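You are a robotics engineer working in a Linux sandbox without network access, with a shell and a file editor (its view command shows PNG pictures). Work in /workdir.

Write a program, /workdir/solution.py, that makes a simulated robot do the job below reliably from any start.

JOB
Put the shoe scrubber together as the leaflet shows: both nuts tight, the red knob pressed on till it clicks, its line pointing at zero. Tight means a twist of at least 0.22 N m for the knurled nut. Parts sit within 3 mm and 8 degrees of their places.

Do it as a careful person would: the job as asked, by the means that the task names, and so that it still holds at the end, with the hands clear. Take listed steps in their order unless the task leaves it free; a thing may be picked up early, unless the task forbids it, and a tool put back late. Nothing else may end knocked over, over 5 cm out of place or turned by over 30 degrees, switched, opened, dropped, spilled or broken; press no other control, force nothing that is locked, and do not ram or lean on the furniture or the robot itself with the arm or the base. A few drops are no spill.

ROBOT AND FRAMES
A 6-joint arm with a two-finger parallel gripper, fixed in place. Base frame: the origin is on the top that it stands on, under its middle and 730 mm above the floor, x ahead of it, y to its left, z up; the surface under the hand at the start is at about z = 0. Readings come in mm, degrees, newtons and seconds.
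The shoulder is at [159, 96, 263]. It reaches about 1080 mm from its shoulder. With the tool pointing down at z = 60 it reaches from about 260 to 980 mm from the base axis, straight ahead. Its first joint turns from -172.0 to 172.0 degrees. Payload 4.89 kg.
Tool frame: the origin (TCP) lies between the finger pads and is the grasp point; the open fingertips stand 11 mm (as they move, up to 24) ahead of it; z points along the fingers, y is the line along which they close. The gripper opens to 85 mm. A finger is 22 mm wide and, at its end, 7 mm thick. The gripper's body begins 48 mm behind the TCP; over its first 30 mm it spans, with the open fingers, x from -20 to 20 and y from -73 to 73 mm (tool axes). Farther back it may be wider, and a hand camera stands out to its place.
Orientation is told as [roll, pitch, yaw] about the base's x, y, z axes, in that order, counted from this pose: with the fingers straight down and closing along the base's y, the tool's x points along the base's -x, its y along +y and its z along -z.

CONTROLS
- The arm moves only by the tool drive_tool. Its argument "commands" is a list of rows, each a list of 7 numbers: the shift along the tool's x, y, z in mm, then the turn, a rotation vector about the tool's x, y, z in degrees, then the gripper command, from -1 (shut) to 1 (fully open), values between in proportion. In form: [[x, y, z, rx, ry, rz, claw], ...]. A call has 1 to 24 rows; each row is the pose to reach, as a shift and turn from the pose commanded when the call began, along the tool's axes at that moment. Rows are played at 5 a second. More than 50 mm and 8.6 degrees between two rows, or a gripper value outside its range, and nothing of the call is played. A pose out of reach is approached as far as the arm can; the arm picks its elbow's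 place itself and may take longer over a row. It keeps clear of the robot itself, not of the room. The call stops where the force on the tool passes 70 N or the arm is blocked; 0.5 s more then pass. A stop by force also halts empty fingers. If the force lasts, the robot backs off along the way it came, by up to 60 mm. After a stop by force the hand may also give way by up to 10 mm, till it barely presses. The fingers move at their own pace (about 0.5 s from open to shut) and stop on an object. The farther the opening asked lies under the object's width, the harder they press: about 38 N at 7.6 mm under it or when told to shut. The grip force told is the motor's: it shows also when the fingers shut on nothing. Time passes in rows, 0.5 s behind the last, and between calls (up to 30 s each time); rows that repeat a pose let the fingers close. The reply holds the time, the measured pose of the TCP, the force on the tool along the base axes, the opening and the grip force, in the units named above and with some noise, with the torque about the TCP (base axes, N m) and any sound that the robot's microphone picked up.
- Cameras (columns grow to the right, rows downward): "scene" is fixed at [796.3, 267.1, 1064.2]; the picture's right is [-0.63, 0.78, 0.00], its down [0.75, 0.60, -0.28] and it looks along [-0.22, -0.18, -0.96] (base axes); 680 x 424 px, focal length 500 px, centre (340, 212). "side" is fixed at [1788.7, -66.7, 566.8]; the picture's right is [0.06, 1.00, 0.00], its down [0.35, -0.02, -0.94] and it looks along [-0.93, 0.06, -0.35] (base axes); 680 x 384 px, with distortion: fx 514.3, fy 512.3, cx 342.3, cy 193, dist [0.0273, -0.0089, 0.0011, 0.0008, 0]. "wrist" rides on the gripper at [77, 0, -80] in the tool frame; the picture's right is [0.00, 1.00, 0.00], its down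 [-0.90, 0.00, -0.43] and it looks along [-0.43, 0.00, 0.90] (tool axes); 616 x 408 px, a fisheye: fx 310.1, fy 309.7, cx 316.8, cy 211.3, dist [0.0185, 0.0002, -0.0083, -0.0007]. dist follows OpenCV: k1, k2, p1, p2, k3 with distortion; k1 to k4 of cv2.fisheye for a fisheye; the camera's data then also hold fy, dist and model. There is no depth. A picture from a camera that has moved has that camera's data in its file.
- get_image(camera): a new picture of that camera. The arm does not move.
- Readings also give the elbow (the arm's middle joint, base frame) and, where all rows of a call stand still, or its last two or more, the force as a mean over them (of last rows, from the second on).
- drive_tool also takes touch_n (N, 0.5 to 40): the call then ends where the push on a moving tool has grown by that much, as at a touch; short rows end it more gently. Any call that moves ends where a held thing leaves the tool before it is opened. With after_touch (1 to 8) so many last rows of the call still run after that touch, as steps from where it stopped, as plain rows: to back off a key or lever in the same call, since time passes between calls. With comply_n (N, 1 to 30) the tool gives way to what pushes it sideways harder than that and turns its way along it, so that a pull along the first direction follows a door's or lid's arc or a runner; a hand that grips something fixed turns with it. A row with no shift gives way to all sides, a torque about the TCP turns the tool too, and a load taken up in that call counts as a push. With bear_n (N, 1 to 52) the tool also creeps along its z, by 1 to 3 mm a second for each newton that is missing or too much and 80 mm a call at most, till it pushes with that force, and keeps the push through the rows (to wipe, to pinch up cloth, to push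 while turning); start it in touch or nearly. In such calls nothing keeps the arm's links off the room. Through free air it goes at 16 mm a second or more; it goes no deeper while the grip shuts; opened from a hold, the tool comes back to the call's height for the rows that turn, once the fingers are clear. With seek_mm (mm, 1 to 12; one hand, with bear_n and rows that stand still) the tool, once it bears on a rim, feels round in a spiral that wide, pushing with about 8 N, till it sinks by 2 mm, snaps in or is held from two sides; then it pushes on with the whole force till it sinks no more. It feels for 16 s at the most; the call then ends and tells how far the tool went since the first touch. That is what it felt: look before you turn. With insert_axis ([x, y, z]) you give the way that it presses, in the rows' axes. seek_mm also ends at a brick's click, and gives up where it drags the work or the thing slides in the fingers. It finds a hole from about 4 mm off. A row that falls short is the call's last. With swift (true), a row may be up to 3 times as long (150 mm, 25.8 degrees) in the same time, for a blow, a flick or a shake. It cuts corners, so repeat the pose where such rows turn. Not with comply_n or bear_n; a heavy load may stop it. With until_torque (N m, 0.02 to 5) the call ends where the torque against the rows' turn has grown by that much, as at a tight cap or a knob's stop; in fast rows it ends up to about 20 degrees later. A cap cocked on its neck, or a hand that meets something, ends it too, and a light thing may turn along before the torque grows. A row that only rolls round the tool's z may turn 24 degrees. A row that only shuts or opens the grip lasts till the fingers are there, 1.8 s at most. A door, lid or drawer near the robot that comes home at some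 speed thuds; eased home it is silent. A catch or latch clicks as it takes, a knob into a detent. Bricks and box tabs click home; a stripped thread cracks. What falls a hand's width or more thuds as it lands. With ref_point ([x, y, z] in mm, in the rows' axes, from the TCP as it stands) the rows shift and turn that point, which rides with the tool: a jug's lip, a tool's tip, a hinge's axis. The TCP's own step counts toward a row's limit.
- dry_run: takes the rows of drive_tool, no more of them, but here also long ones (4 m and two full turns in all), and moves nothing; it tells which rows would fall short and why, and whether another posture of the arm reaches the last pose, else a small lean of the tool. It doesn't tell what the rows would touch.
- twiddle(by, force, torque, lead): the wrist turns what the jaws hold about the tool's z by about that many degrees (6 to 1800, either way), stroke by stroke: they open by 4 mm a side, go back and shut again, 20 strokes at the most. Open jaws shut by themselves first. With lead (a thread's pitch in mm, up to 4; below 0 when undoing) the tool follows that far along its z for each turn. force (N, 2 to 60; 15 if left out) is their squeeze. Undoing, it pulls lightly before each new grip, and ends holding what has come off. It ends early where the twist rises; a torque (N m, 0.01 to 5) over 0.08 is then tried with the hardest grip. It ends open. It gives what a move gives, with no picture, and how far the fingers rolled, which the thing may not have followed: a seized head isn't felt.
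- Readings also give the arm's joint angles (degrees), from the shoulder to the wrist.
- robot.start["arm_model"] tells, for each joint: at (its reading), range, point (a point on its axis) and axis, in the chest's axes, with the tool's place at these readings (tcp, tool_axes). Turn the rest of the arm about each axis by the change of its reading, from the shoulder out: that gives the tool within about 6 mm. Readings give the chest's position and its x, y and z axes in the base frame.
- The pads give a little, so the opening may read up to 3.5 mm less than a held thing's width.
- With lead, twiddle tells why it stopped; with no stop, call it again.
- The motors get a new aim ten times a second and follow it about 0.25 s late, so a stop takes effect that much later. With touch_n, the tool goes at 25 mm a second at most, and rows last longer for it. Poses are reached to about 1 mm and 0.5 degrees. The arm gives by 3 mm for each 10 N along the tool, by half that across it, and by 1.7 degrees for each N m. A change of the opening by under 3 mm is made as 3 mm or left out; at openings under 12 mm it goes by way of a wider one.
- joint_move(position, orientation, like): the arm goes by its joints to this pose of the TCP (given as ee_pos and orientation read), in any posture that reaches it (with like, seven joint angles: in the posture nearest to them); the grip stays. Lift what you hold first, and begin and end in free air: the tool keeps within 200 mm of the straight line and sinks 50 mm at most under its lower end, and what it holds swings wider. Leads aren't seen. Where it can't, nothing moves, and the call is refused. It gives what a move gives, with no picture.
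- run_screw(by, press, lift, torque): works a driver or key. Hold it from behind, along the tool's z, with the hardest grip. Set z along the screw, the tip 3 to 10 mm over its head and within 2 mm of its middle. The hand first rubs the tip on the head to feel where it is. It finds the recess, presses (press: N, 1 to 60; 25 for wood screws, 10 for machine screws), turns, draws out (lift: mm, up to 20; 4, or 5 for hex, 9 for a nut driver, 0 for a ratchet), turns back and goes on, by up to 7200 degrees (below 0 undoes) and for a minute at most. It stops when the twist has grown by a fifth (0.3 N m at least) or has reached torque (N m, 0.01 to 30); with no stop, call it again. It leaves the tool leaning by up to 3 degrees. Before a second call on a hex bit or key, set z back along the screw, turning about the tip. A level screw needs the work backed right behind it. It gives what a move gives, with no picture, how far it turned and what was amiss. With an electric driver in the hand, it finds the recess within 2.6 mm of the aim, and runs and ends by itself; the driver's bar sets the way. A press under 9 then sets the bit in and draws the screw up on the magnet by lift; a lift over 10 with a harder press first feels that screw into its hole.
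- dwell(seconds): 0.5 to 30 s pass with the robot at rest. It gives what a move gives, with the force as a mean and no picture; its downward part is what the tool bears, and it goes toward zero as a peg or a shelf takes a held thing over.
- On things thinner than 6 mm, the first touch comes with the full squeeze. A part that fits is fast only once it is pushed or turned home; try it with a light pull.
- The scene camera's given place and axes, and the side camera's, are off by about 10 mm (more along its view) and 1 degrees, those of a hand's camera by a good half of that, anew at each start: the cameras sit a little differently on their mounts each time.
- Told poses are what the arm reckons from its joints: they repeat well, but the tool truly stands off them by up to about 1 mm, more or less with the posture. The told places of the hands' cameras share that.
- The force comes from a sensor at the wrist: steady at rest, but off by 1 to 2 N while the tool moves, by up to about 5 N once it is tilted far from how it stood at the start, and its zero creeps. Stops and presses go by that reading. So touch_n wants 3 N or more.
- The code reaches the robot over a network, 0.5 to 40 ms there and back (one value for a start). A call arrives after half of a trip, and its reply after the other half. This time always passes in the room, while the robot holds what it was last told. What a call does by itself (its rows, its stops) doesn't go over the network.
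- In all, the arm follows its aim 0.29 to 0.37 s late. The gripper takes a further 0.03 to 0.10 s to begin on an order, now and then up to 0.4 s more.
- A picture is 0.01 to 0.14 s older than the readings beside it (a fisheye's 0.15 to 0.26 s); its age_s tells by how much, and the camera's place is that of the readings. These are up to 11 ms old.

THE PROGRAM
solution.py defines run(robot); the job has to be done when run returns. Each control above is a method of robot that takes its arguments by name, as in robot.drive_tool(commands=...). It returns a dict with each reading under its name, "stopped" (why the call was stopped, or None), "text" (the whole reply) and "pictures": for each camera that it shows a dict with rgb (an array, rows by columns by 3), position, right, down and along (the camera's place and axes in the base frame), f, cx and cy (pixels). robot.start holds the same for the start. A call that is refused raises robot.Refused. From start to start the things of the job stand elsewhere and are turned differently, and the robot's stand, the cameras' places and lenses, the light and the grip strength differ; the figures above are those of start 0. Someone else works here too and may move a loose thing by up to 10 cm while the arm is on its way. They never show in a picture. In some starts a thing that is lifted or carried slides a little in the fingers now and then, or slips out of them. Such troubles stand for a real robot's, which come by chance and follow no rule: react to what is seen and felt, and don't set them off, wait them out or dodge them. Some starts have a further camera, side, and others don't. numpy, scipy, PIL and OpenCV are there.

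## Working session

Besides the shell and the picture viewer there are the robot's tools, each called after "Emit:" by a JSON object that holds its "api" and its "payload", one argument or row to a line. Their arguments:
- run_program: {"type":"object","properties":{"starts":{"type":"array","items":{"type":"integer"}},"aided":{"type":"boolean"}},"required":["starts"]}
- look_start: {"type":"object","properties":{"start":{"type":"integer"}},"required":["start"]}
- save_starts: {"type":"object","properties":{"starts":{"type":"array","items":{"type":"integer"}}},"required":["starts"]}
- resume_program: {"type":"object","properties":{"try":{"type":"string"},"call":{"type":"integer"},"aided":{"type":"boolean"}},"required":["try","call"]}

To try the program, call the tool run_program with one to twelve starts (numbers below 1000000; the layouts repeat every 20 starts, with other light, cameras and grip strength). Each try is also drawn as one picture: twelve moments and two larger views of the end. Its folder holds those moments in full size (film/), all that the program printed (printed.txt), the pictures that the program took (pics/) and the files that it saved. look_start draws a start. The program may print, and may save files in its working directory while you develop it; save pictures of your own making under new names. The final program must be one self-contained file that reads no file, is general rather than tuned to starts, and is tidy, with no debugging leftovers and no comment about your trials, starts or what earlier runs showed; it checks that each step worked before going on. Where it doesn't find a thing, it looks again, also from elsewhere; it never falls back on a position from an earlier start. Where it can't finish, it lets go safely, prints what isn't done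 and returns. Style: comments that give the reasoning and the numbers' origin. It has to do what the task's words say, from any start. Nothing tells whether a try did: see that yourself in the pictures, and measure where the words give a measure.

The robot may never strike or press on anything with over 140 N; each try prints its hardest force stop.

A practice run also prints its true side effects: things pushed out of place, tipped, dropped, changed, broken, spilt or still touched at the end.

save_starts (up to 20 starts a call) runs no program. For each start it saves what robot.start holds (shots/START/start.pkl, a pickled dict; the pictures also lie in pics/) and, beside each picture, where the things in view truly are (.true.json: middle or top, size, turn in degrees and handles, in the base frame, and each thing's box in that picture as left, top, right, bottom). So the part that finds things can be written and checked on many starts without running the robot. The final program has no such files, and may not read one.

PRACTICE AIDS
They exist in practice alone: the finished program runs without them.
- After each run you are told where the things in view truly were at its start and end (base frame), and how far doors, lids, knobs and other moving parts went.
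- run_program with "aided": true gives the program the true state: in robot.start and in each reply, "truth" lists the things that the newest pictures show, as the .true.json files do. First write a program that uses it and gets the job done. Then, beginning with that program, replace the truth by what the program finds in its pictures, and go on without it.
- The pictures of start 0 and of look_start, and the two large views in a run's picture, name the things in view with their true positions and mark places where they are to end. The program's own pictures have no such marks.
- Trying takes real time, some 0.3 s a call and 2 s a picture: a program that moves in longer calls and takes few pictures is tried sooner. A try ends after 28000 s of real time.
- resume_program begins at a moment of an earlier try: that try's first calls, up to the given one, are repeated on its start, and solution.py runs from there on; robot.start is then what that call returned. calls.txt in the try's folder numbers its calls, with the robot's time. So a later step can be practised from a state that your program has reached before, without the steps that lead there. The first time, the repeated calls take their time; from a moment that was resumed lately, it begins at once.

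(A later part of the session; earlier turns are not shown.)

View /workdir/tmp/a.png

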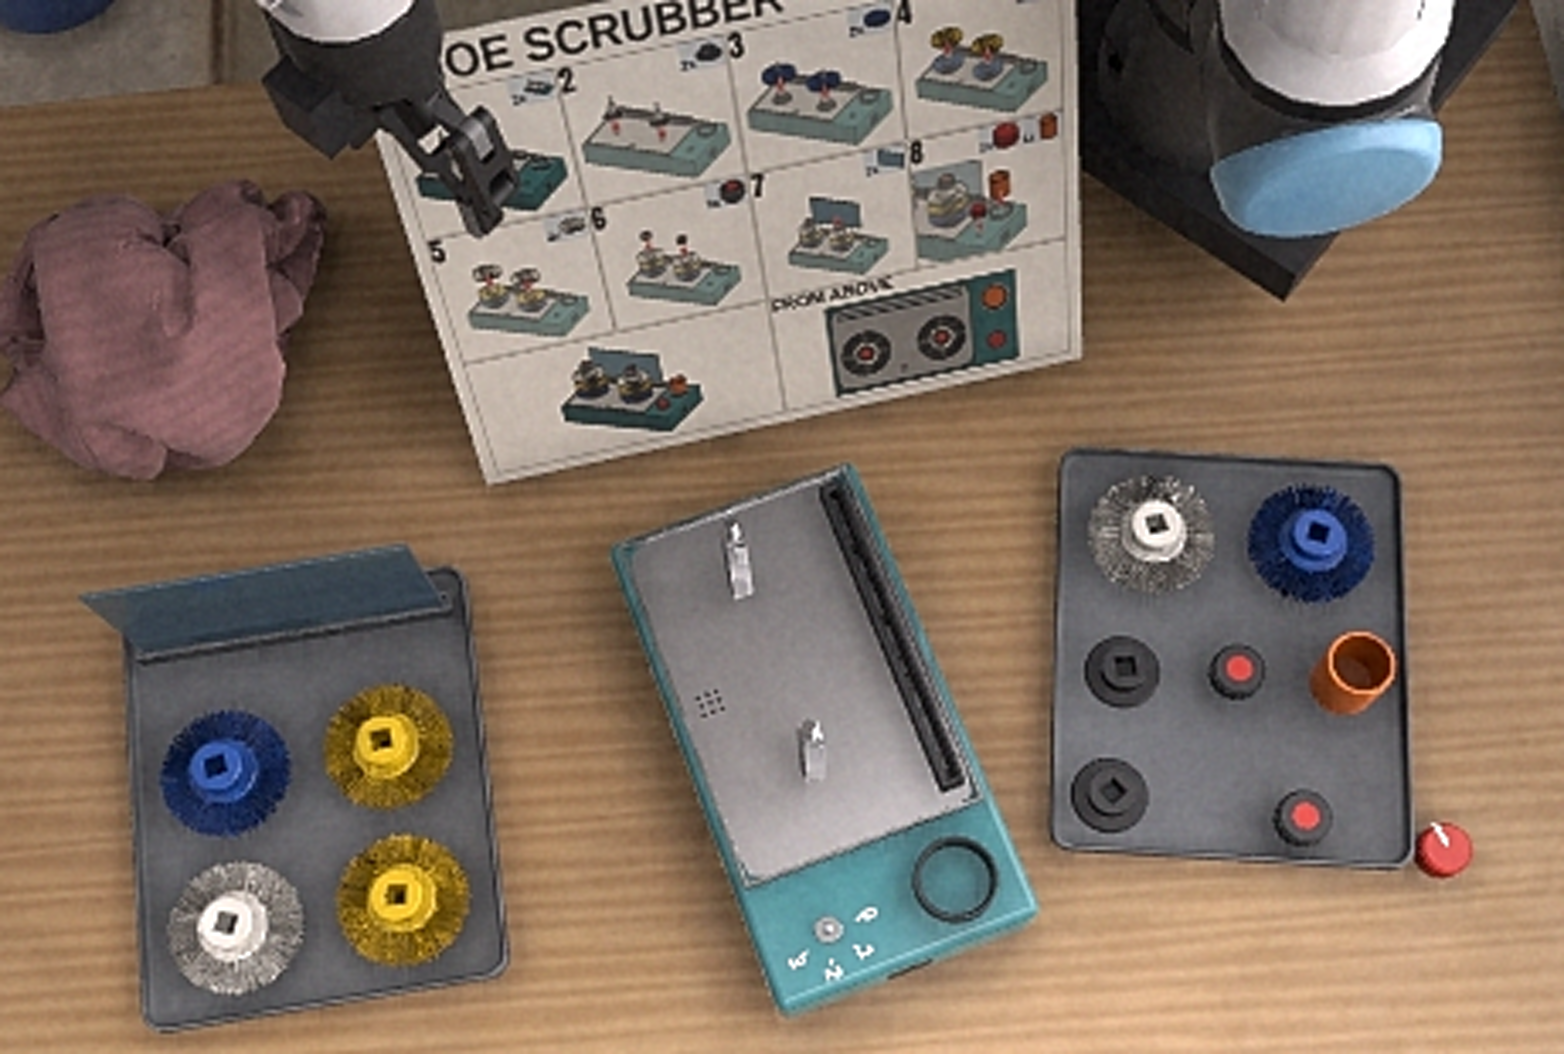

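View /workdir/tmp/sc0.png

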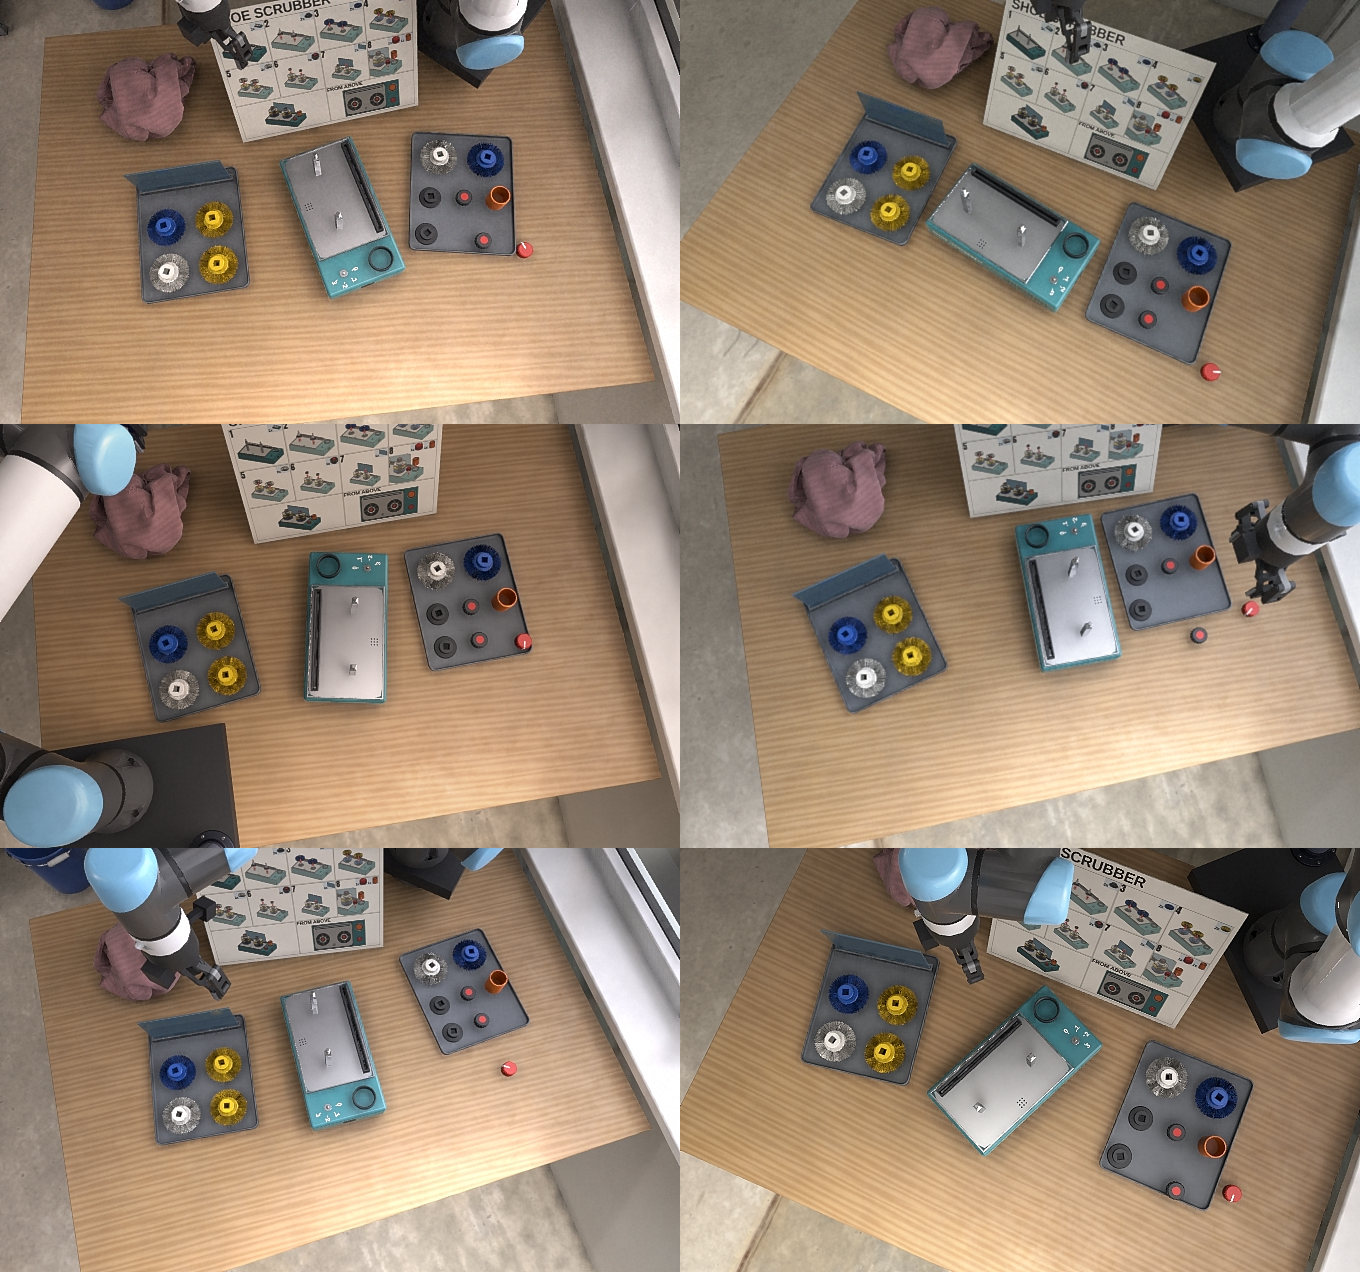

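View /workdir/tmp/sc1.png

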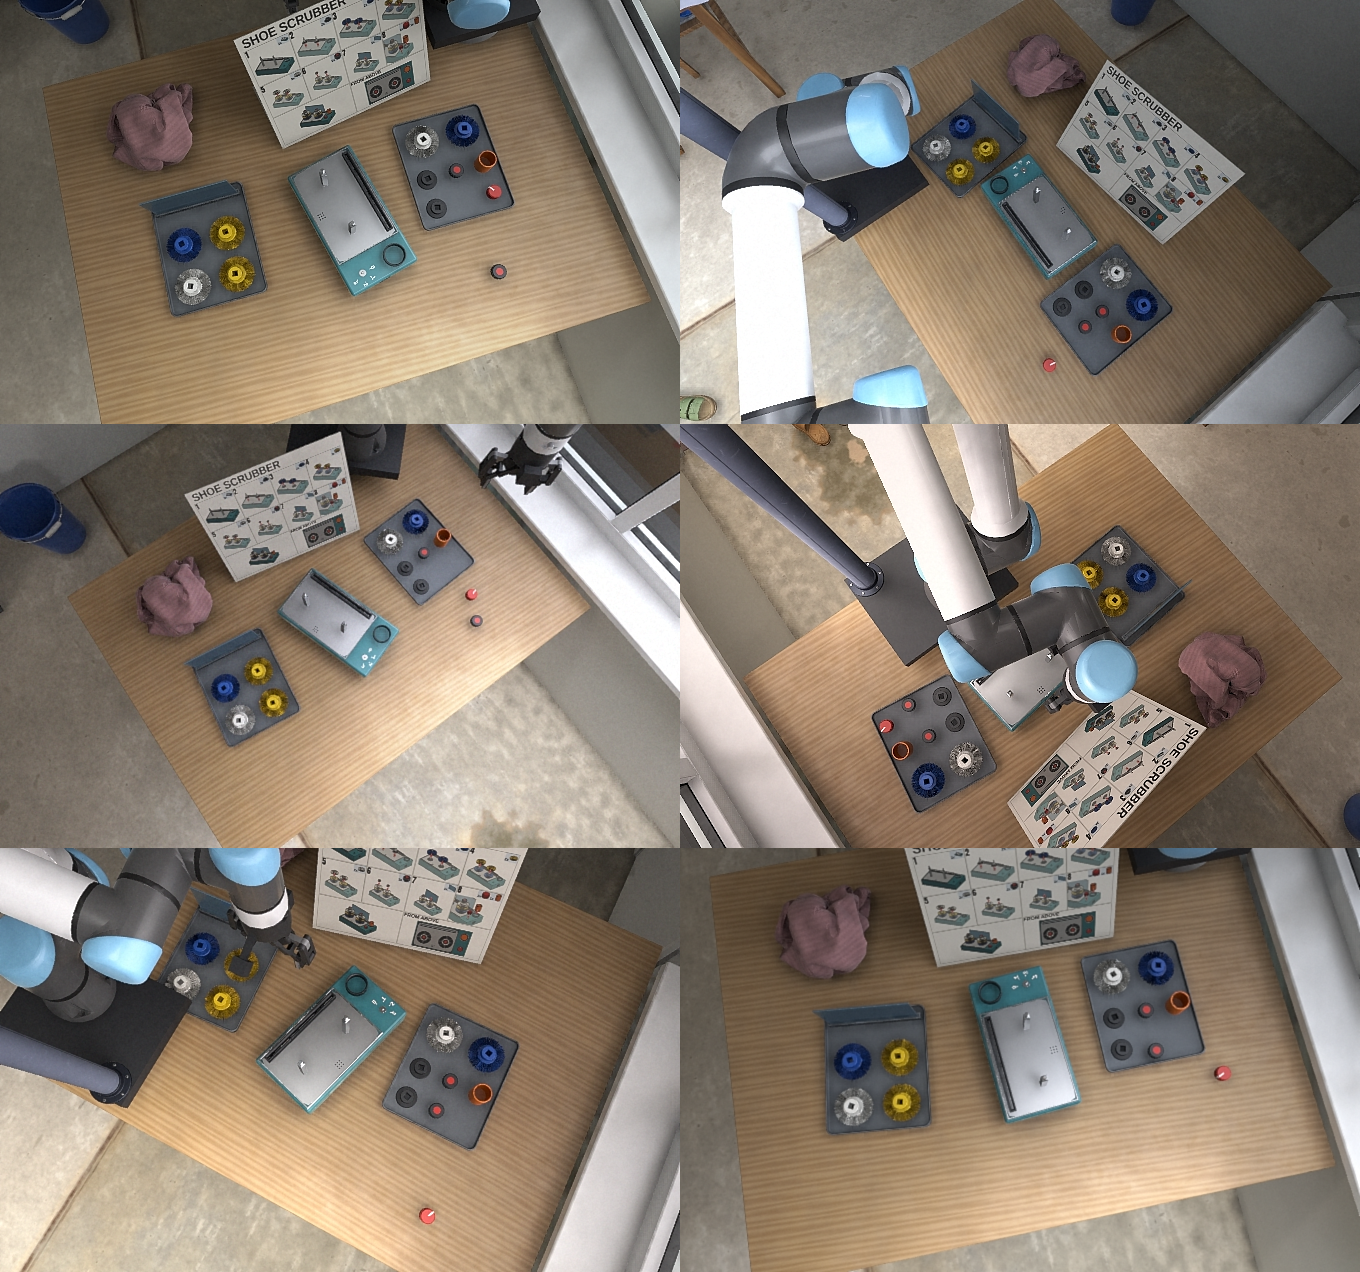

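View /workdir/tmp/sc2.png

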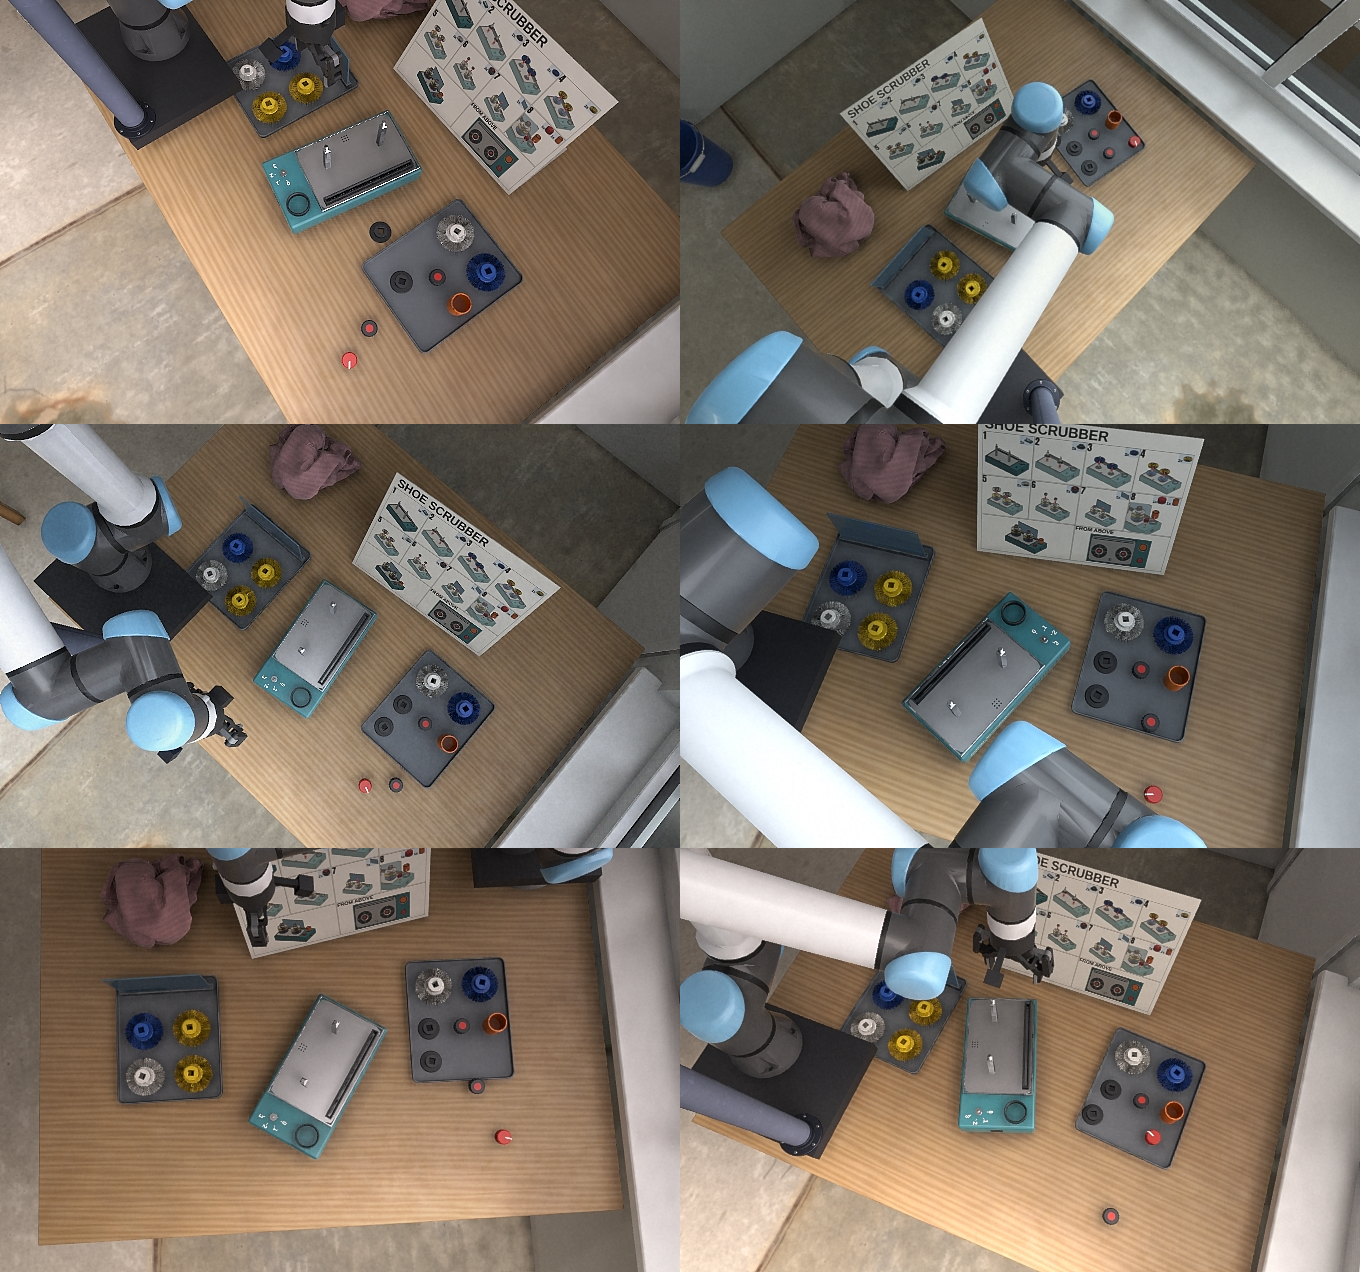

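View /workdir/tmp/sc3.png

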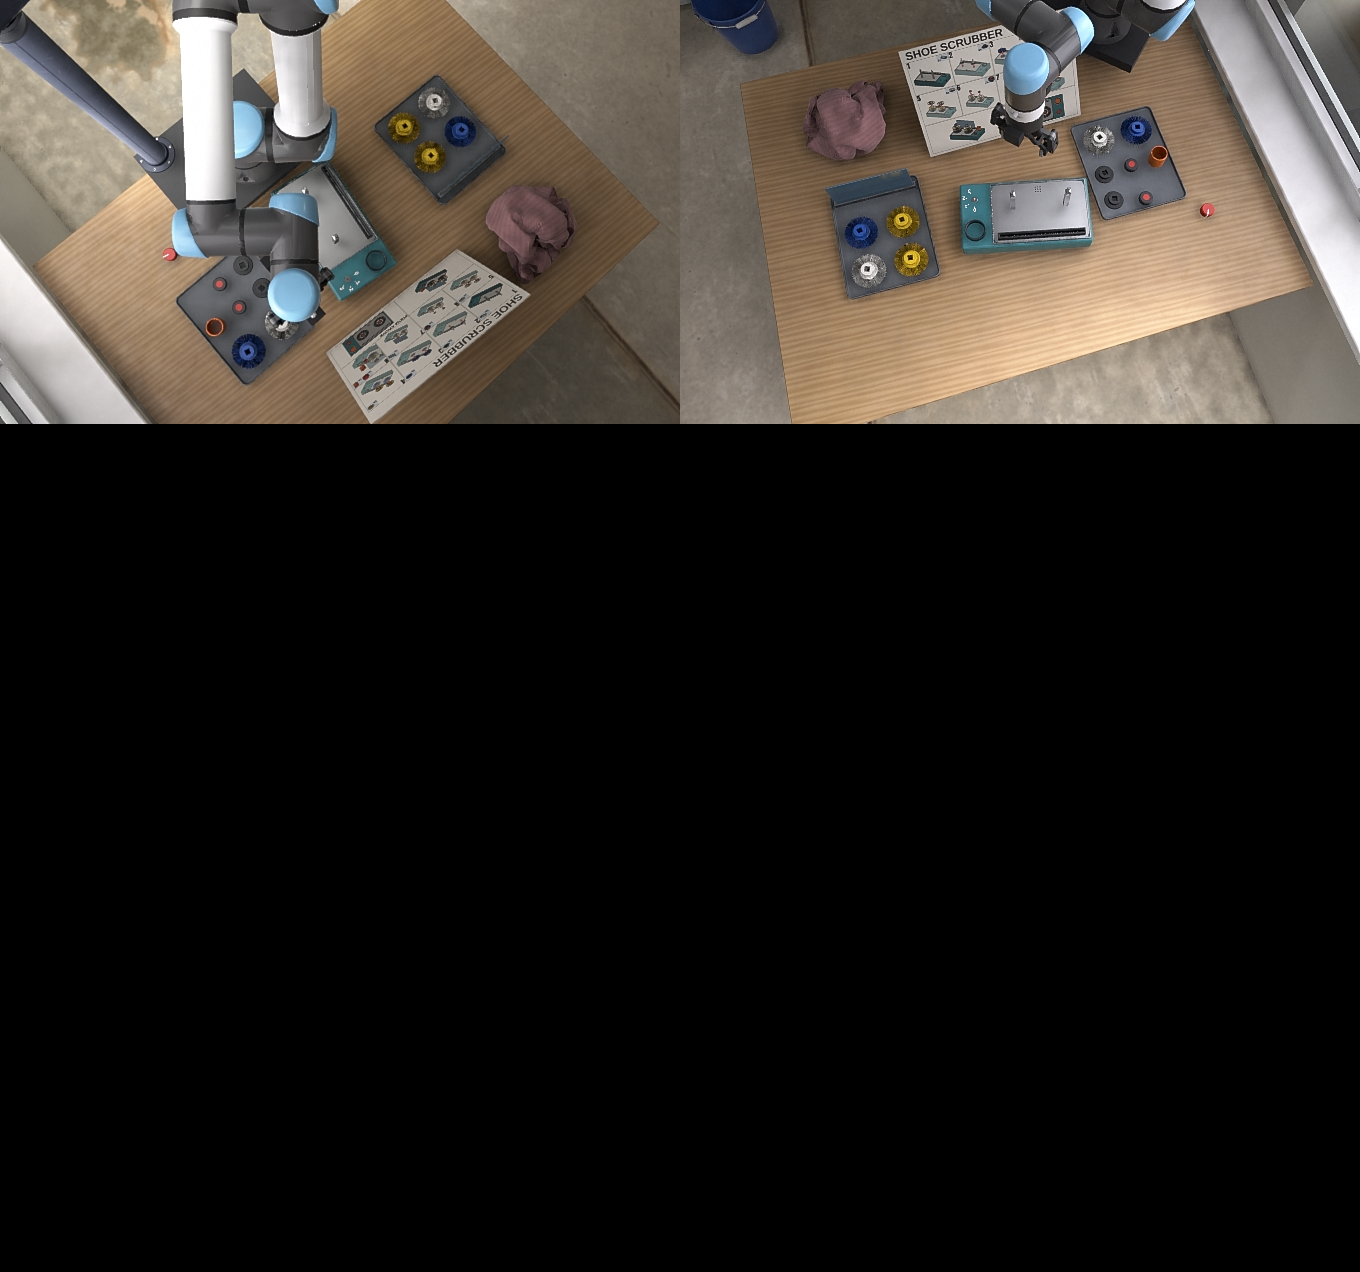

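```bash
cd /workdir; cat > tmp/sum.py <<'E'
import pickle,json,numpy as np
for i in range(20):
    s=pickle.load(open(f'shots/{i}/start.pkl','rb'))
    t=json.load(open(f'shots/{i}/pics/000_scene.true.json'))['things']
    print(i,s['ee_pos'],s['orientation'],s['joint angles'],list(s['pictures']),'chest',s['chest position'], 'f',s['pictures']['scene']['f'],s['pictures']['wrist']['f'],s['pictures']['wrist'].get('model'),s['pictures']['wrist']['rgb'].shape)
    o=[]
    for x in t:
        if x['name'] in('scrubber base','shoe scrubber leaflet','splash guard','speed knob'): o.append(f"{x['name'].split()[-1]} {[int(v) for v in x['centre']]} {x['yaw']}")
    r=[np.hypot(*x['centre'][:2]) for x in t if x['name'] not in('shoe scrubber leaflet','pink t-shirt')]
    print('    ',' | '.join(o),len(t),'r %d..%d'%(min(r),max(r)), 'tilts',[ (x['name'],x['tilt']) for x in t if x.get('tilt')])
E
python3 tmp/sum.py
```

```text
0 [496.6, -260.0, 265.9] [0.0, 0.0, 0.1] [-46.1, 5.9, 0.0, 111.2, 117.0, 90.0, -46.1] ['scene', 'wrist', 'side'] chest [-1.4, 1.6, 263.1] f 499.5 310.1 fisheye (408, 616, 3)
     base [563, 67, 82] 59.0 | guard [716, -254, 59] 138.0 | knob [374, 422, 10] 152.0 | leaflet [335, -169, 133] 141.0 16 r 347..897 tilts []
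1 [453.0, -140.6, 364.8] [0.0, 0.0, 0.0] [-38.5, -11.9, 0.0, 112.5, 100.6, 90.0, -38.5] ['scene', 'wrist', 'side'] chest [-1.5, 1.8, 263.1] f 523.4 310.1 fisheye (408, 616, 3)
     base [609, 43, 82] 126.0 | guard [742, -282, 59] 138.0 | knob [349, 431, 10] 66.0 | leaflet [357, -168, 133] 136.0 15 r 339..928 tilts []
2 [585.7, -153.8, 369.5] [0.0, 0.0, 0.0] [-30.5, 6.2, 0.0, 94.6, 100.8, 90.0, -30.5] ['scene', 'wrist', 'side'] chest [-0.1, 0.0, 263.1] f 503.9 310.1 fisheye (408, 616, 3)
     base [312, -489, 82] -11.0 | guard [439, -143, 59] -83.0 | knob [224, -862, 14] 76.0 16 r 265..911 tilts []
3 [188.0, 528.7, 326.4] [0.1, 0.0, -0.1] [62.2, 7.2, 0.0, 100.0, 107.3, 90.0, 62.3] ['scene', 'wrist', 'side'] chest [-0.0, -1.1, 263.0] f 519.8 310.1 fisheye (408, 616, 3)
     base [432, 440, 82] -92.0 | guard [881, 326, 59] -167.0 | knob [44, 558, 10] -55.0 15 r 360..1032 tilts []
4 [698.9, -156.7, 350.8] [-0.1, -0.1, -0.1] [-25.5, 22.0, 0.0, 77.5, 99.6, 90.1, -25.5] ['scene', 'wrist', 'side'] chest [-1.8, 1.2, 263.0] f 475.0 310.1 fisheye (408, 616, 3)
     base [620, 54, 82] 42.0 | guard [714, -258, 59] 128.0 | knob [457, 433, 10] -171.0 | leaflet [344, -194, 133] 125.0 16 r 326..918 tilts []
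5 [623.1, -175.7, 277.0] [0.1, 0.0, 0.0] [-30.5, 15.8, 0.0, 97.2, 112.9, 89.9, -30.5] ['scene', 'wrist', 'side'] chest [-1.4, 1.7, 263.1] f 557.7 310.1 fisheye (408, 616, 3)
     base [615, 11, 82] -159.0 | guard [779, -315, 59] 145.0 | knob [313, 395, 10] -42.0 | leaflet [360, -164, 133] 135.0 16 r 339..952 tilts []
6 [470.6, 26.3, 282.0] [0.0, 0.0, -0.1] [-15.3, -9.5, 0.0, 123.2, 113.7, 90.0, -15.2] ['scene', 'wrist', 'side'] chest [0.0, -0.0, 262.9] f 450.3 310.1 fisheye (408, 616, 3)
     base [470, 471, 82] 102.0 | guard [813, 318, 59] 179.0 | knob [119, 505, 14] -146.0 | leaflet [386, 115, 133] -171.0 15 r 360..1008 tilts []
7 [-97.8, -769.5, 353.4] [0.0, 0.0, 0.0] [-111.4, 41.6, 0.0, 46.2, 87.8, 90.0, -111.4] ['scene', 'wrist', 'side'] chest [0.2, -0.2, 262.8] f 406.0 310.1 fisheye (408, 616, 3)
     base [342, -456, 82] 88.0 | guard [433, -134, 59] -83.0 | knob [127, -784, 10] -101.0 14 r 257..914 tilts []
8 [329.4, 341.6, 374.2] [0.0, 0.1, 0.0] [33.8, -9.8, 0.0, 109.5, 99.6, 89.9, 33.8] ['scene', 'wrist', 'side'] chest [-0.3, -0.3, 263.3] f 375.4 310.1 fisheye (408, 616, 3)
     base [610, 18, 82] 62.0 | guard [743, -287, 59] 127.0 | knob [456, 404, 10] 57.0 15 r 322..955 tilts []
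9 [431.3, 51.3, 308.7] [0.2, 0.0, 0.1] [-13.2, -16.9, 0.0, 124.6, 107.7, 89.8, -13.4] ['scene', 'wrist', 'side'] chest [-0.1, -0.1, 263.1] f 418.3 310.1 fisheye (408, 616, 3)
     base [337, 43, 82] 96.0 | guard [416, 382, 59] -86.0 | knob [230, -353, 14] -164.0 | leaflet [633, -1, 133] -82.0 15 r 322..564 tilts []
10 [257.1, -413.8, 332.2] [0.1, 0.1, 0.0] [-81.5, -5.0, 0.0, 111.6, 106.6, 90.0, -81.5] ['scene', 'wrist', 'side'] chest [0.1, 0.1, 262.9] f 481.3 310.1 fisheye (408, 616, 3)
     base [228, -530, 82] -17.0 | guard [384, -188, 59] -86.0 | knob [-23, -893, 10] -115.0 | leaflet [607, -533, 133] -76.0 16 r 237..935 tilts []
11 [467.0, 37.5, 350.2] [0.0, 0.0, -0.2] [-13.8, -13.1, 0.0, 115.6, 102.5, 90.0, -13.7] ['scene', 'wrist', 'side'] chest [0.1, 0.1, 263.0] f 497.5 310.1 fisheye (408, 616, 3)
     base [477, 455, 82] -86.0 | guard [797, 327, 59] 173.0 | knob [53, 607, 10] -67.0 | leaflet [422, 138, 133] 179.0 15 r 363..1011 tilts []
12 [256.6, -374.8, 279.0] [0.0, 0.0, 0.1] [-80.8, -7.4, 0.0, 122.0, 114.6, 90.0, -80.8] ['scene', 'wrist', 'side'] chest [-0.0, -0.1, 263.0] f 471.5 310.1 fisheye (408, 616, 3)
     base [234, -498, 82] 171.0 | guard [384, -213, 59] -93.0 | knob [14, -845, 10] 145.0 | leaflet [609, -541, 133] -87.0 16 r 245..936 tilts []
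13 [300.0, -512.9, 302.1] [0.0, 0.0, 0.0] [-78.6, 11.2, 0.0, 99.1, 110.3, 90.0, -78.6] ['scene', 'wrist', 'side'] chest [-0.1, 0.2, 263.0] f 381.8 310.1 fisheye (408, 616, 3)
     base [309, -438, 82] -162.0 | guard [418, -150, 59] -84.0 | knob [204, -870, 14] 59.0 | leaflet [645, -500, 133] -96.0 16 r 249..951 tilts []
14 [3.0, -472.1, 293.9] [0.0, 0.0, 0.0] [-113.3, -0.7, 0.0, 113.5, 112.8, 90.0, -113.3] ['scene', 'wrist', 'side'] chest [0.1, 0.1, 262.7] f 428.9 310.1 fisheye (408, 616, 3)
     base [230, -495, 82] -172.0 | guard [383, -200, 59] -89.0 | knob [57, -818, 10] 159.0 14 r 240..954 tilts []
15 [-78.8, -771.7, 360.6] [0.0, 0.0, 0.0] [-110.0, 41.4, 0.0, 45.6, 87.0, 90.0, -110.0] ['scene', 'wrist', 'side'] chest [-0.1, -0.1, 262.8] f 517.5 310.1 fisheye (408, 616, 3)
     base [167, -517, 82] -25.0 | guard [389, -198, 59] -88.0 | knob [35, -888, 10] 16.0 14 r 245..936 tilts []
16 [595.0, 252.2, 276.4] [0.0, 0.1, 0.3] [12.1, 15.9, 0.0, 97.0, 112.9, 90.0, 11.9] ['scene', 'wrist', 'side'] chest [-1.0, -1.1, 263.1] f 504.3 310.1 fisheye (408, 616, 3)
     base [515, 524, 82] 58.0 | guard [848, 309, 59] -179.0 | knob [115, 680, 10] 73.0 | leaflet [467, 110, 133] -169.0 16 r 360..1030 tilts [('knurled nut', 9)]
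17 [332.1, -484.2, 299.8] [0.0, 0.0, 0.0] [-74.6, 9.9, 0.0, 101.0, 110.9, 90.0, -74.7] ['scene', 'wrist', 'side'] chest [0.1, -0.1, 263.0] f 462.3 310.1 fisheye (408, 616, 3)
     base [232, -483, 82] -160.0 | guard [395, -205, 59] -93.0 | knob [200, -869, 14] -26.0 | leaflet [586, -568, 133] -89.0 16 r 248..949 tilts []
18 [413.7, -122.1, 330.6] [0.0, 0.1, 0.0] [-40.0, -17.9, 0.0, 121.9, 103.9, 90.0, -40.0] ['scene', 'wrist', 'side'] chest [-0.0, -0.0, 263.2] f 582.5 310.1 fisheye (408, 616, 3)
     base [324, 39, 82] -8.0 | guard [437, 406, 59] -91.0 | knob [102, -310, 10] 165.0 | leaflet [650, 29, 133] -94.0 16 r 307..596 tilts []
19 [559.9, 29.8, 284.5] [0.0, 0.0, -0.1] [-12.2, 3.6, 0.0, 110.6, 114.2, 90.0, -12.1] ['scene', 'wrist', 'side'] chest [-1.9, 1.1, 263.1] f 582.5 310.1 fisheye (408, 616, 3)
     base [625, 71, 82] -58.0 | guard [751, -297, 59] 134.0 | knob [384, 467, 10] -72.0 | leaflet [374, -153, 133] 136.0 16 r 338..949 tilts []
```

```bash
cd /workdir; python3 -c "
import cv2,numpy as np,json
ims=[cv2.imread(f'shots/{i}/pics/000_side.png') for i in (3,9,10,15,18,7)]
cv2.imwrite(f'tmp/a.png',np.vstack([np.hstack(ims[j:j+2]) for j in (0,2,4)]))
for i in range(20):
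    t=json.load(open(f'shots/{i}/pics/000_scene.true.json'))['things']
    t=[x for x in t if x['name'] not in('shoe scrubber leaflet','pink t-shirt')]
    r=sorted([(int(np.hypot(x['centre'][0]-60,x['centre'][1])),x['name'][:9],[int(v) for v in x['centre'][:2]]) for x in t])
    print(i,r[:2],r[-2:])
"
```

```text
0 [(294, 'white bru', [312, 152]), (306, 'blue brus', [252, 239])] [(788, 'blue brus', [817, -221]), (838, 'white bru', [886, -146])]
1 [(294, 'blue brus', [263, 214]), (310, 'white bru', [338, 139])] [(822, 'blue brus', [844, -250]), (869, 'white bru', [912, -174])]
2 [(212, 'white bru', [239, -115]), (292, 'yellow br', [253, -220])] [(877, 'speed kno', [224, -862]), (886, 'blue brus', [413, -813])]
3 [(341, 'blue brus', [144, 331]), (382, 'white bru', [250, 332])] [(953, 'blue brus', [912, 428]), (981, 'white bru', [888, 527])]
4 [(288, 'blue brus', [227, 235]), (297, 'white bru', [307, 165])] [(797, 'blue brus', [819, -244]), (859, 'white bru', [900, -181])]
5 [(294, 'blue brus', [263, 214]), (310, 'white bru', [338, 139])] [(858, 'blue brus', [875, -270]), (893, 'white bru', [934, -187])]
6 [(342, 'blue brus', [135, 334]), (377, 'white bru', [241, 331])] [(905, 'blue brus', [868, 409]), (957, 'white bru', [870, 511])]
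7 [(204, 'white bru', [235, -105]), (281, 'yellow br', [247, -210])] [(873, 'soap cup', [318, -835]), (888, 'blue brus', [414, -815])]
8 [(278, 'blue brus', [247, 207]), (298, 'white bru', [326, 136])] [(835, 'blue brus', [849, -275]), (896, 'white bru', [931, -214])]
9 [(277, 'seal coll', [254, -198]), (280, 'scrubber ', [337, 43])] [(502, 'blue brus', [321, 429]), (522, 'splash gu', [416, 382])]
10 [(194, 'white bru', [187, -147]), (268, 'blue brus', [289, -141])] [(906, 'soap cup', [267, -883]), (913, 'blue brus', [363, -862])]
11 [(345, 'blue brus', [137, 337]), (383, 'white bru', [243, 337])] [(899, 'blue brus', [860, 412]), (960, 'white bru', [872, 513])]
12 [(201, 'white bru', [193, -152]), (282, 'blue brus', [295, -156])] [(906, 'soap cup', [267, -883]), (914, 'blue brus', [363, -863])]
13 [(198, 'white bru', [220, -118]), (281, 'yellow br', [231, -223])] [(901, 'soap cup', [294, -871]), (928, 'blue brus', [392, -867])]
14 [(197, 'white bru', [188, -150]), (274, 'blue brus', [290, -149])] [(926, 'soap cup', [274, -901]), (933, 'blue brus', [370, -880])]
15 [(201, 'white bru', [193, -152]), (277, 'blue brus', [295, -148])] [(906, 'soap cup', [267, -883]), (914, 'blue brus', [363, -863])]
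16 [(341, 'blue brus', [137, 333]), (379, 'white bru', [243, 332])] [(930, 'blue brus', [900, 401]), (978, 'white bru', [899, 503])]
17 [(202, 'white bru', [205, -141]), (283, 'yellow br', [199, -247])] [(914, 'soap cup', [266, -891]), (927, 'blue brus', [363, -877])]
18 [(263, 'seal coll', [242, -190]), (266, 'scrubber ', [324, 39])] [(541, 'blue brus', [346, 460]), (554, 'splash gu', [437, 406])]
19 [(294, 'blue brus', [263, 213]), (310, 'white bru', [338, 138])] [(838, 'blue brus', [854, -271]), (890, 'white bru', [928, -200])]
```

View /workdir/tmp/a.png

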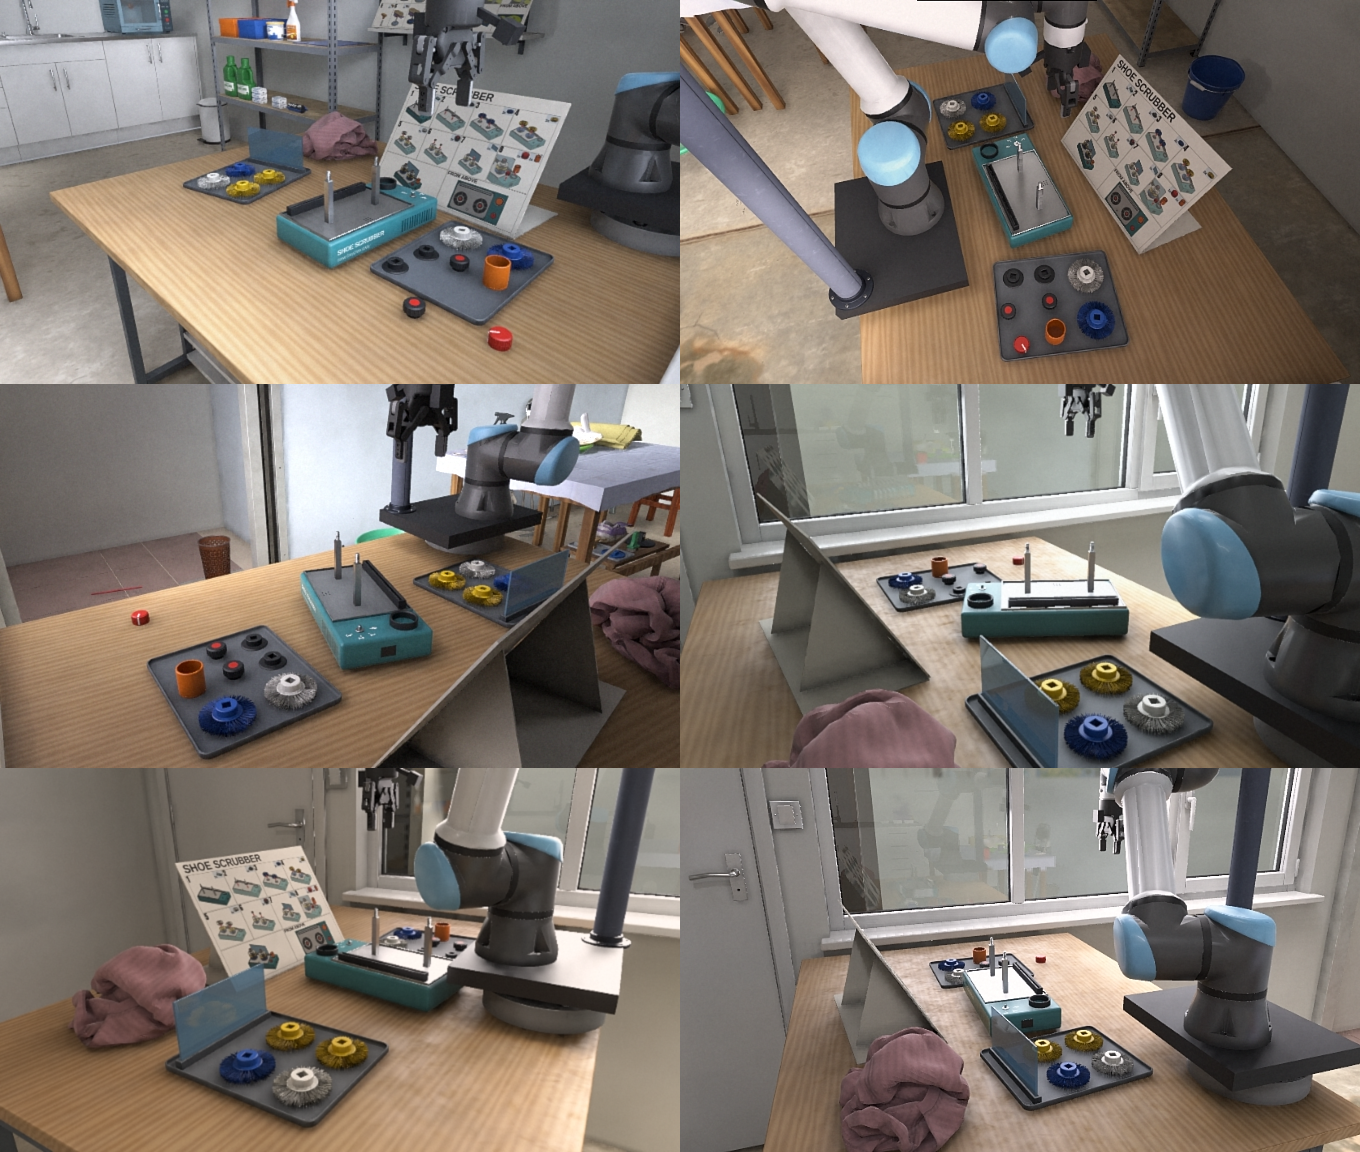

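```bash
cd /workdir; mkdir -p dev; cat > dev/lib0.py <<'E'
import numpy as np, cv2, pickle, os, sys, time
from scipy.spatial.transform import Rotation as Rot
R0=np.diag([-1.,1,-1])
def rpy2R(o): return Rot.from_euler('xyz',o,degrees=True).as_matrix()@R0
def R2rpy(R): return Rot.from_matrix(R@R0).as_euler('xyz',degrees=True)
def down(yaw): return rpy2R([0,0,yaw])
class A:
    def __init__(s,robot):
        s.r=robot; s.last=robot.start; s.g=1.0; s.n=0
        s.p=np.array(s.last['ee_pos']); s.R=rpy2R(s.last['orientation'])
        s.cp=s.p.copy(); s.cR=s.R.copy()
    def upd(s,r,tag=''):
        s.last=r; s.p=np.array(r['ee_pos']); s.R=rpy2R(r['orientation'])
        print(tag,'t',r['time'],r['ee_pos'],r['orientation'],'F',r['force'],'T',r['wrist_torque'],'w',r['width'],r['finger_force'],'J',r['joint angles'],'stop',r['stopped'], 'pics',list(r.get('pictures',{})))
        return r
    def go(s,p,R=None,g=None,step=45,rstep=8,hold=0,tag='',**kw):
        p=np.array(p,float); R=s.cR if R is None else R
        if g is not None: s.g=g
        while True:
            d=s.cR.T@(p-s.cp); rv=Rot.from_matrix(s.cR.T@R).as_rotvec(degrees=True)
            n=max(1,int(np.ceil(max(np.linalg.norm(d)/step,np.linalg.norm(rv)/rstep))))
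            m=min(n,24-hold)
            rows=[[*(d*k/n),*(rv*k/n),s.g] for k in range(1,m+1)]
            if m==n: rows+=[rows[-1]]*hold
            r=s.upd(s.r.drive_tool(commands=[[float(v) for v in x] for x in rows],**kw),tag)
            if r['stopped']:
                s.cp=s.p.copy(); s.cR=s.R.copy(); print(r['text']); return r
            s.cp=s.cp+s.cR@(d*m/n); s.cR=s.cR@Rot.from_rotvec(rv*m/n,degrees=True).as_matrix()
            if m==n: return r
    def jm(s,p,R,like=None):
        kw={} if like is None else dict(like=list(like))
        r=s.upd(s.r.joint_move(position=[float(v) for v in p],orientation=[float(v) for v in R2rpy(R)],**kw),'jm')
        s.cp=np.array(p,float); s.cR=R.copy(); return r
    def pic(s,cam='wrist',name=None):
        r=s.r.get_image(camera=cam); p=r['pictures'][cam]
        name=name or f'{cam}{s.n:03d}'; s.n+=1
        pickle.dump(dict(pic=p,p=s.p,R=s.R,truth=r.get('truth'),r={k:v for k,v in r.items() if k not in('pictures',)}),open(name+'.pkl','wb'))
        return p
    def truth(s,name):
        return [t for t in s.r.start['truth'] if t['name']==name]
E
cat > dev/ex1.py <<'E'
def run(robot):
    a=A(robot)
    print(os.getcwd(), os.listdir('.'), os.path.exists('/workdir/dev'))
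    print(type(robot.start['truth']), robot.start['truth'])
    r=a.go([431,51,330],hold=2)
    print(r['text']); print(r.keys())
    # leaflet: centre (633,-1,133) facing -x
    yaw=8
    for dy in(-110,0,110):
        for (x,z) in((470,300),(430,210)):
            R=rpy2R([0,-25,yaw])
            a.go([x+40,dy-10,z],R,hold=2)
            a.pic()
    a.go([431,51,350],down(0),hold=2)
    r=robot.get_image(camera='scene'); print(r['text'], r.keys())
    print(robot.dry_run(commands=[[0,0,100,0,0,0,1],[-900,0,100,0,0,0,1]]))
E
cat dev/lib0.py dev/ex1.py > solution.py
```

```text
(no output)
```

Emit:
{"api": "run_program", "payload": {
  "starts": [9],
  "aided": true
}}

```text
start 9: the program ran to its end; ended at 14 s after 16 calls; force stops 0; side effects: none; picture: runs/002_start9/film.png
truly, at the start (base frame, mm): scrubber base middle [337.0, 43.0, 82.0], turned 96.0 degrees; seal collar middle [328.0, -210.0, 11.0], turned -89.0 degrees; blue brush disc middle [321.0, 429.0, 17.0], turned -74.0 degrees; yellow brush disc middle [226.0, 316.0, 17.0], turned -94.0 degrees; white brush disc middle [420.0, -241.0, 17.0], turned -79.0 degrees; seal collar middle [254.0, -198.0, 11.0], turned -114.0 degrees; blue brush disc middle [404.0, -346.0, 17.0], turned -114.0 degrees; yellow brush disc middle [328.0, 323.0, 17.0], turned -81.0 degrees; white brush disc middle [219.0, 422.0, 17.0], turned -108.0 degrees; splash guard middle [416.0, 382.0, 59.0], turned -86.0 degrees; soap cup middle [306.0, -351.0, 27.0], turned -99.0 degrees; knurled nut middle [317.0, -281.0, 15.0], turned -99.0 degrees; knurled nut middle [221.0, -277.0, 15.0], turned -130.0 degrees; speed knob middle [230.0, -353.0, 14.0], turned -164.0 degrees; shoe scrubber leaflet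 middle [633.0, -1.0, 133.0], turned -82.0 degrees
truly, at the end (base frame, mm): scrubber base middle [337.0, 43.0, 82.0], turned 96.0 degrees; seal collar middle [328.0, -210.0, 11.0], turned -89.0 degrees; blue brush disc middle [321.0, 429.0, 17.0], turned -74.0 degrees; yellow brush disc middle [226.0, 316.0, 17.0], turned -94.0 degrees; white brush disc middle [420.0, -241.0, 17.0], turned -79.0 degrees; seal collar middle [254.0, -198.0, 11.0], turned -114.0 degrees; blue brush disc middle [404.0, -346.0, 17.0], turned -114.0 degrees; yellow brush disc middle [328.0, 323.0, 17.0], turned -81.0 degrees; white brush disc middle [219.0, 422.0, 17.0], turned -108.0 degrees; splash guard middle [416.0, 382.0, 59.0], turned -86.0 degrees; soap cup middle [306.0, -351.0, 27.0], turned -99.0 degrees; knurled nut middle [317.0, -281.0, 15.0], turned -99.0 degrees; knurled nut middle [221.0, -277.0, 15.0], turned -130.0 degrees; speed knob middle [230.0, -353.0, 14.0], turned -164.0 degrees; shoe scrubber leaflet middle [633.0, -1.0, 133.0], turned -82.0 degrees
'])
{'stopped': None, 'text': 'would fall short: row 2 (row 2: joint 3 at its end (1 is at the shoulder); short by 377.0 mm and 0.0 degrees; no clear posture reaches the last pose from here)', 'would fall short': 'row 2 (row 2: joint 3 at its end (1 is at the shoulder); short by 377.0 mm and 0.0 degrees; no clear posture reaches the last pose from here)', 'truth': [{'name': 'scrubber base', 'centre': [337.0, 43.0, 82.0], 'size': [320.0, 170.0, 164.0], 'yaw': 96.0, 'tilt': 0, 'foot_top_z': [0.0, 164.0]}, {'name': 'seal collar', 'centre': [328.0, -210.0, 11.0], 'size': [50.0, 50.0, 14.0], 'yaw': -89.0, 'tilt': 0, 'foot_top_z': [4.0, 18.0]}, {'name': 'blue brush disc', 'centre': [321.0, 429.0, 17.0], 'size': [82.0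, 82.0, 26.0], 'yaw': -74.0, 'tilt': 0, 'foot_top_z': [4.0, 30.0]}, {'name': 'yellow brush disc', 'centre': [226.0, 316.0, 17.0], 'size': [82.0, 82.0, 26.0], 'yaw': -94.0, 'tilt': 0, 'foot_top_z': [4.0, 30.0]}, {'name': 'white brush disc', 'centre': [420.0, -241.0, 17.0], 'size': [82.0, 82.0, 26.0], 'yaw': -79.0, 'tilt': 0, 'foot_top_z': [4.0, 30.0]}, {'name': 'seal collar', 'centre': [254.0, -198.0, 11.0], 'size': [50.0, 50.0, 14.0], 'yaw': -114.0, 'tilt': 0, 'foot_top_z': [4.0, 18.0]}, {'name': 'blue brush disc', 'centre': [404.0, -346.0, 17.0], 'size': [82.0, 82.0, 26.0], 'yaw': -114.0, 'tilt': 0, 'foot_top_z': [4.0, 30.0]}, {'name': 'yellow brush disc', 'centre': [328.0, 323.0, 17.0], 'size': [82.0, 82.0, 26.0], 'yaw': -81.0, 'tilt': 0, 'foot_top_z': [4.0, 30.0]}, {'name': 'white brush disc', 'centre': [219.0, 422.0, 17.0], 'size': [82.0, 82.0, 26.0], 'yaw': -108.0, 'tilt': 0, 'foot_top_z': [4.0, 30.0]}, {'name': 'splash guard', 'centre': [416.0, 382.0, 59.0], 'size': [200.0, 4.0, 110.0], 'yaw': -86.0, 'tilt': 0, 'foot_top_z': [4.0, 114.0]}, {'name': 'soap cup', 'centre': [306.0, -351.0, 27.0], 'size': [42.0, 42.0, 46.0], 'yaw': -99.0, 'tilt': 0, 'foot_top_z': [4.0, 50.0]}, {'name': 'knurled nut', 'centre': [317.0, -281.0, 15.0], 'size': [34.0, 34.0, 22.0], 'yaw': -99.0, 'tilt': 0, 'foot_top_z': [4.0, 26.0]}, {'name': 'knurled nut', 'centre': [221.0, -277.0, 15.0], 'size': [34.0, 34.0, 22.0], 'yaw': -130.0, 'tilt': 0, 'foot_top_z': [4.0, 26.0]}, {'name': 'speed knob', 'centre': [230.0, -353.0, 14.0], 'size': [32.0, 32.0, 20.0], 'yaw': -164.0, 'tilt': 0, 'foot_top_z': [4.0, 24.0]}, {'name': 'shoe scrubber leaflet', 'centre': [633.0, -1.0, 133.0], 'size': [420.0, 193.0, 265.0], 'yaw': -82.0, 'tilt': 0, 'foot_top_z': [0.0, 265.0]}], 'pictures': {}}
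```

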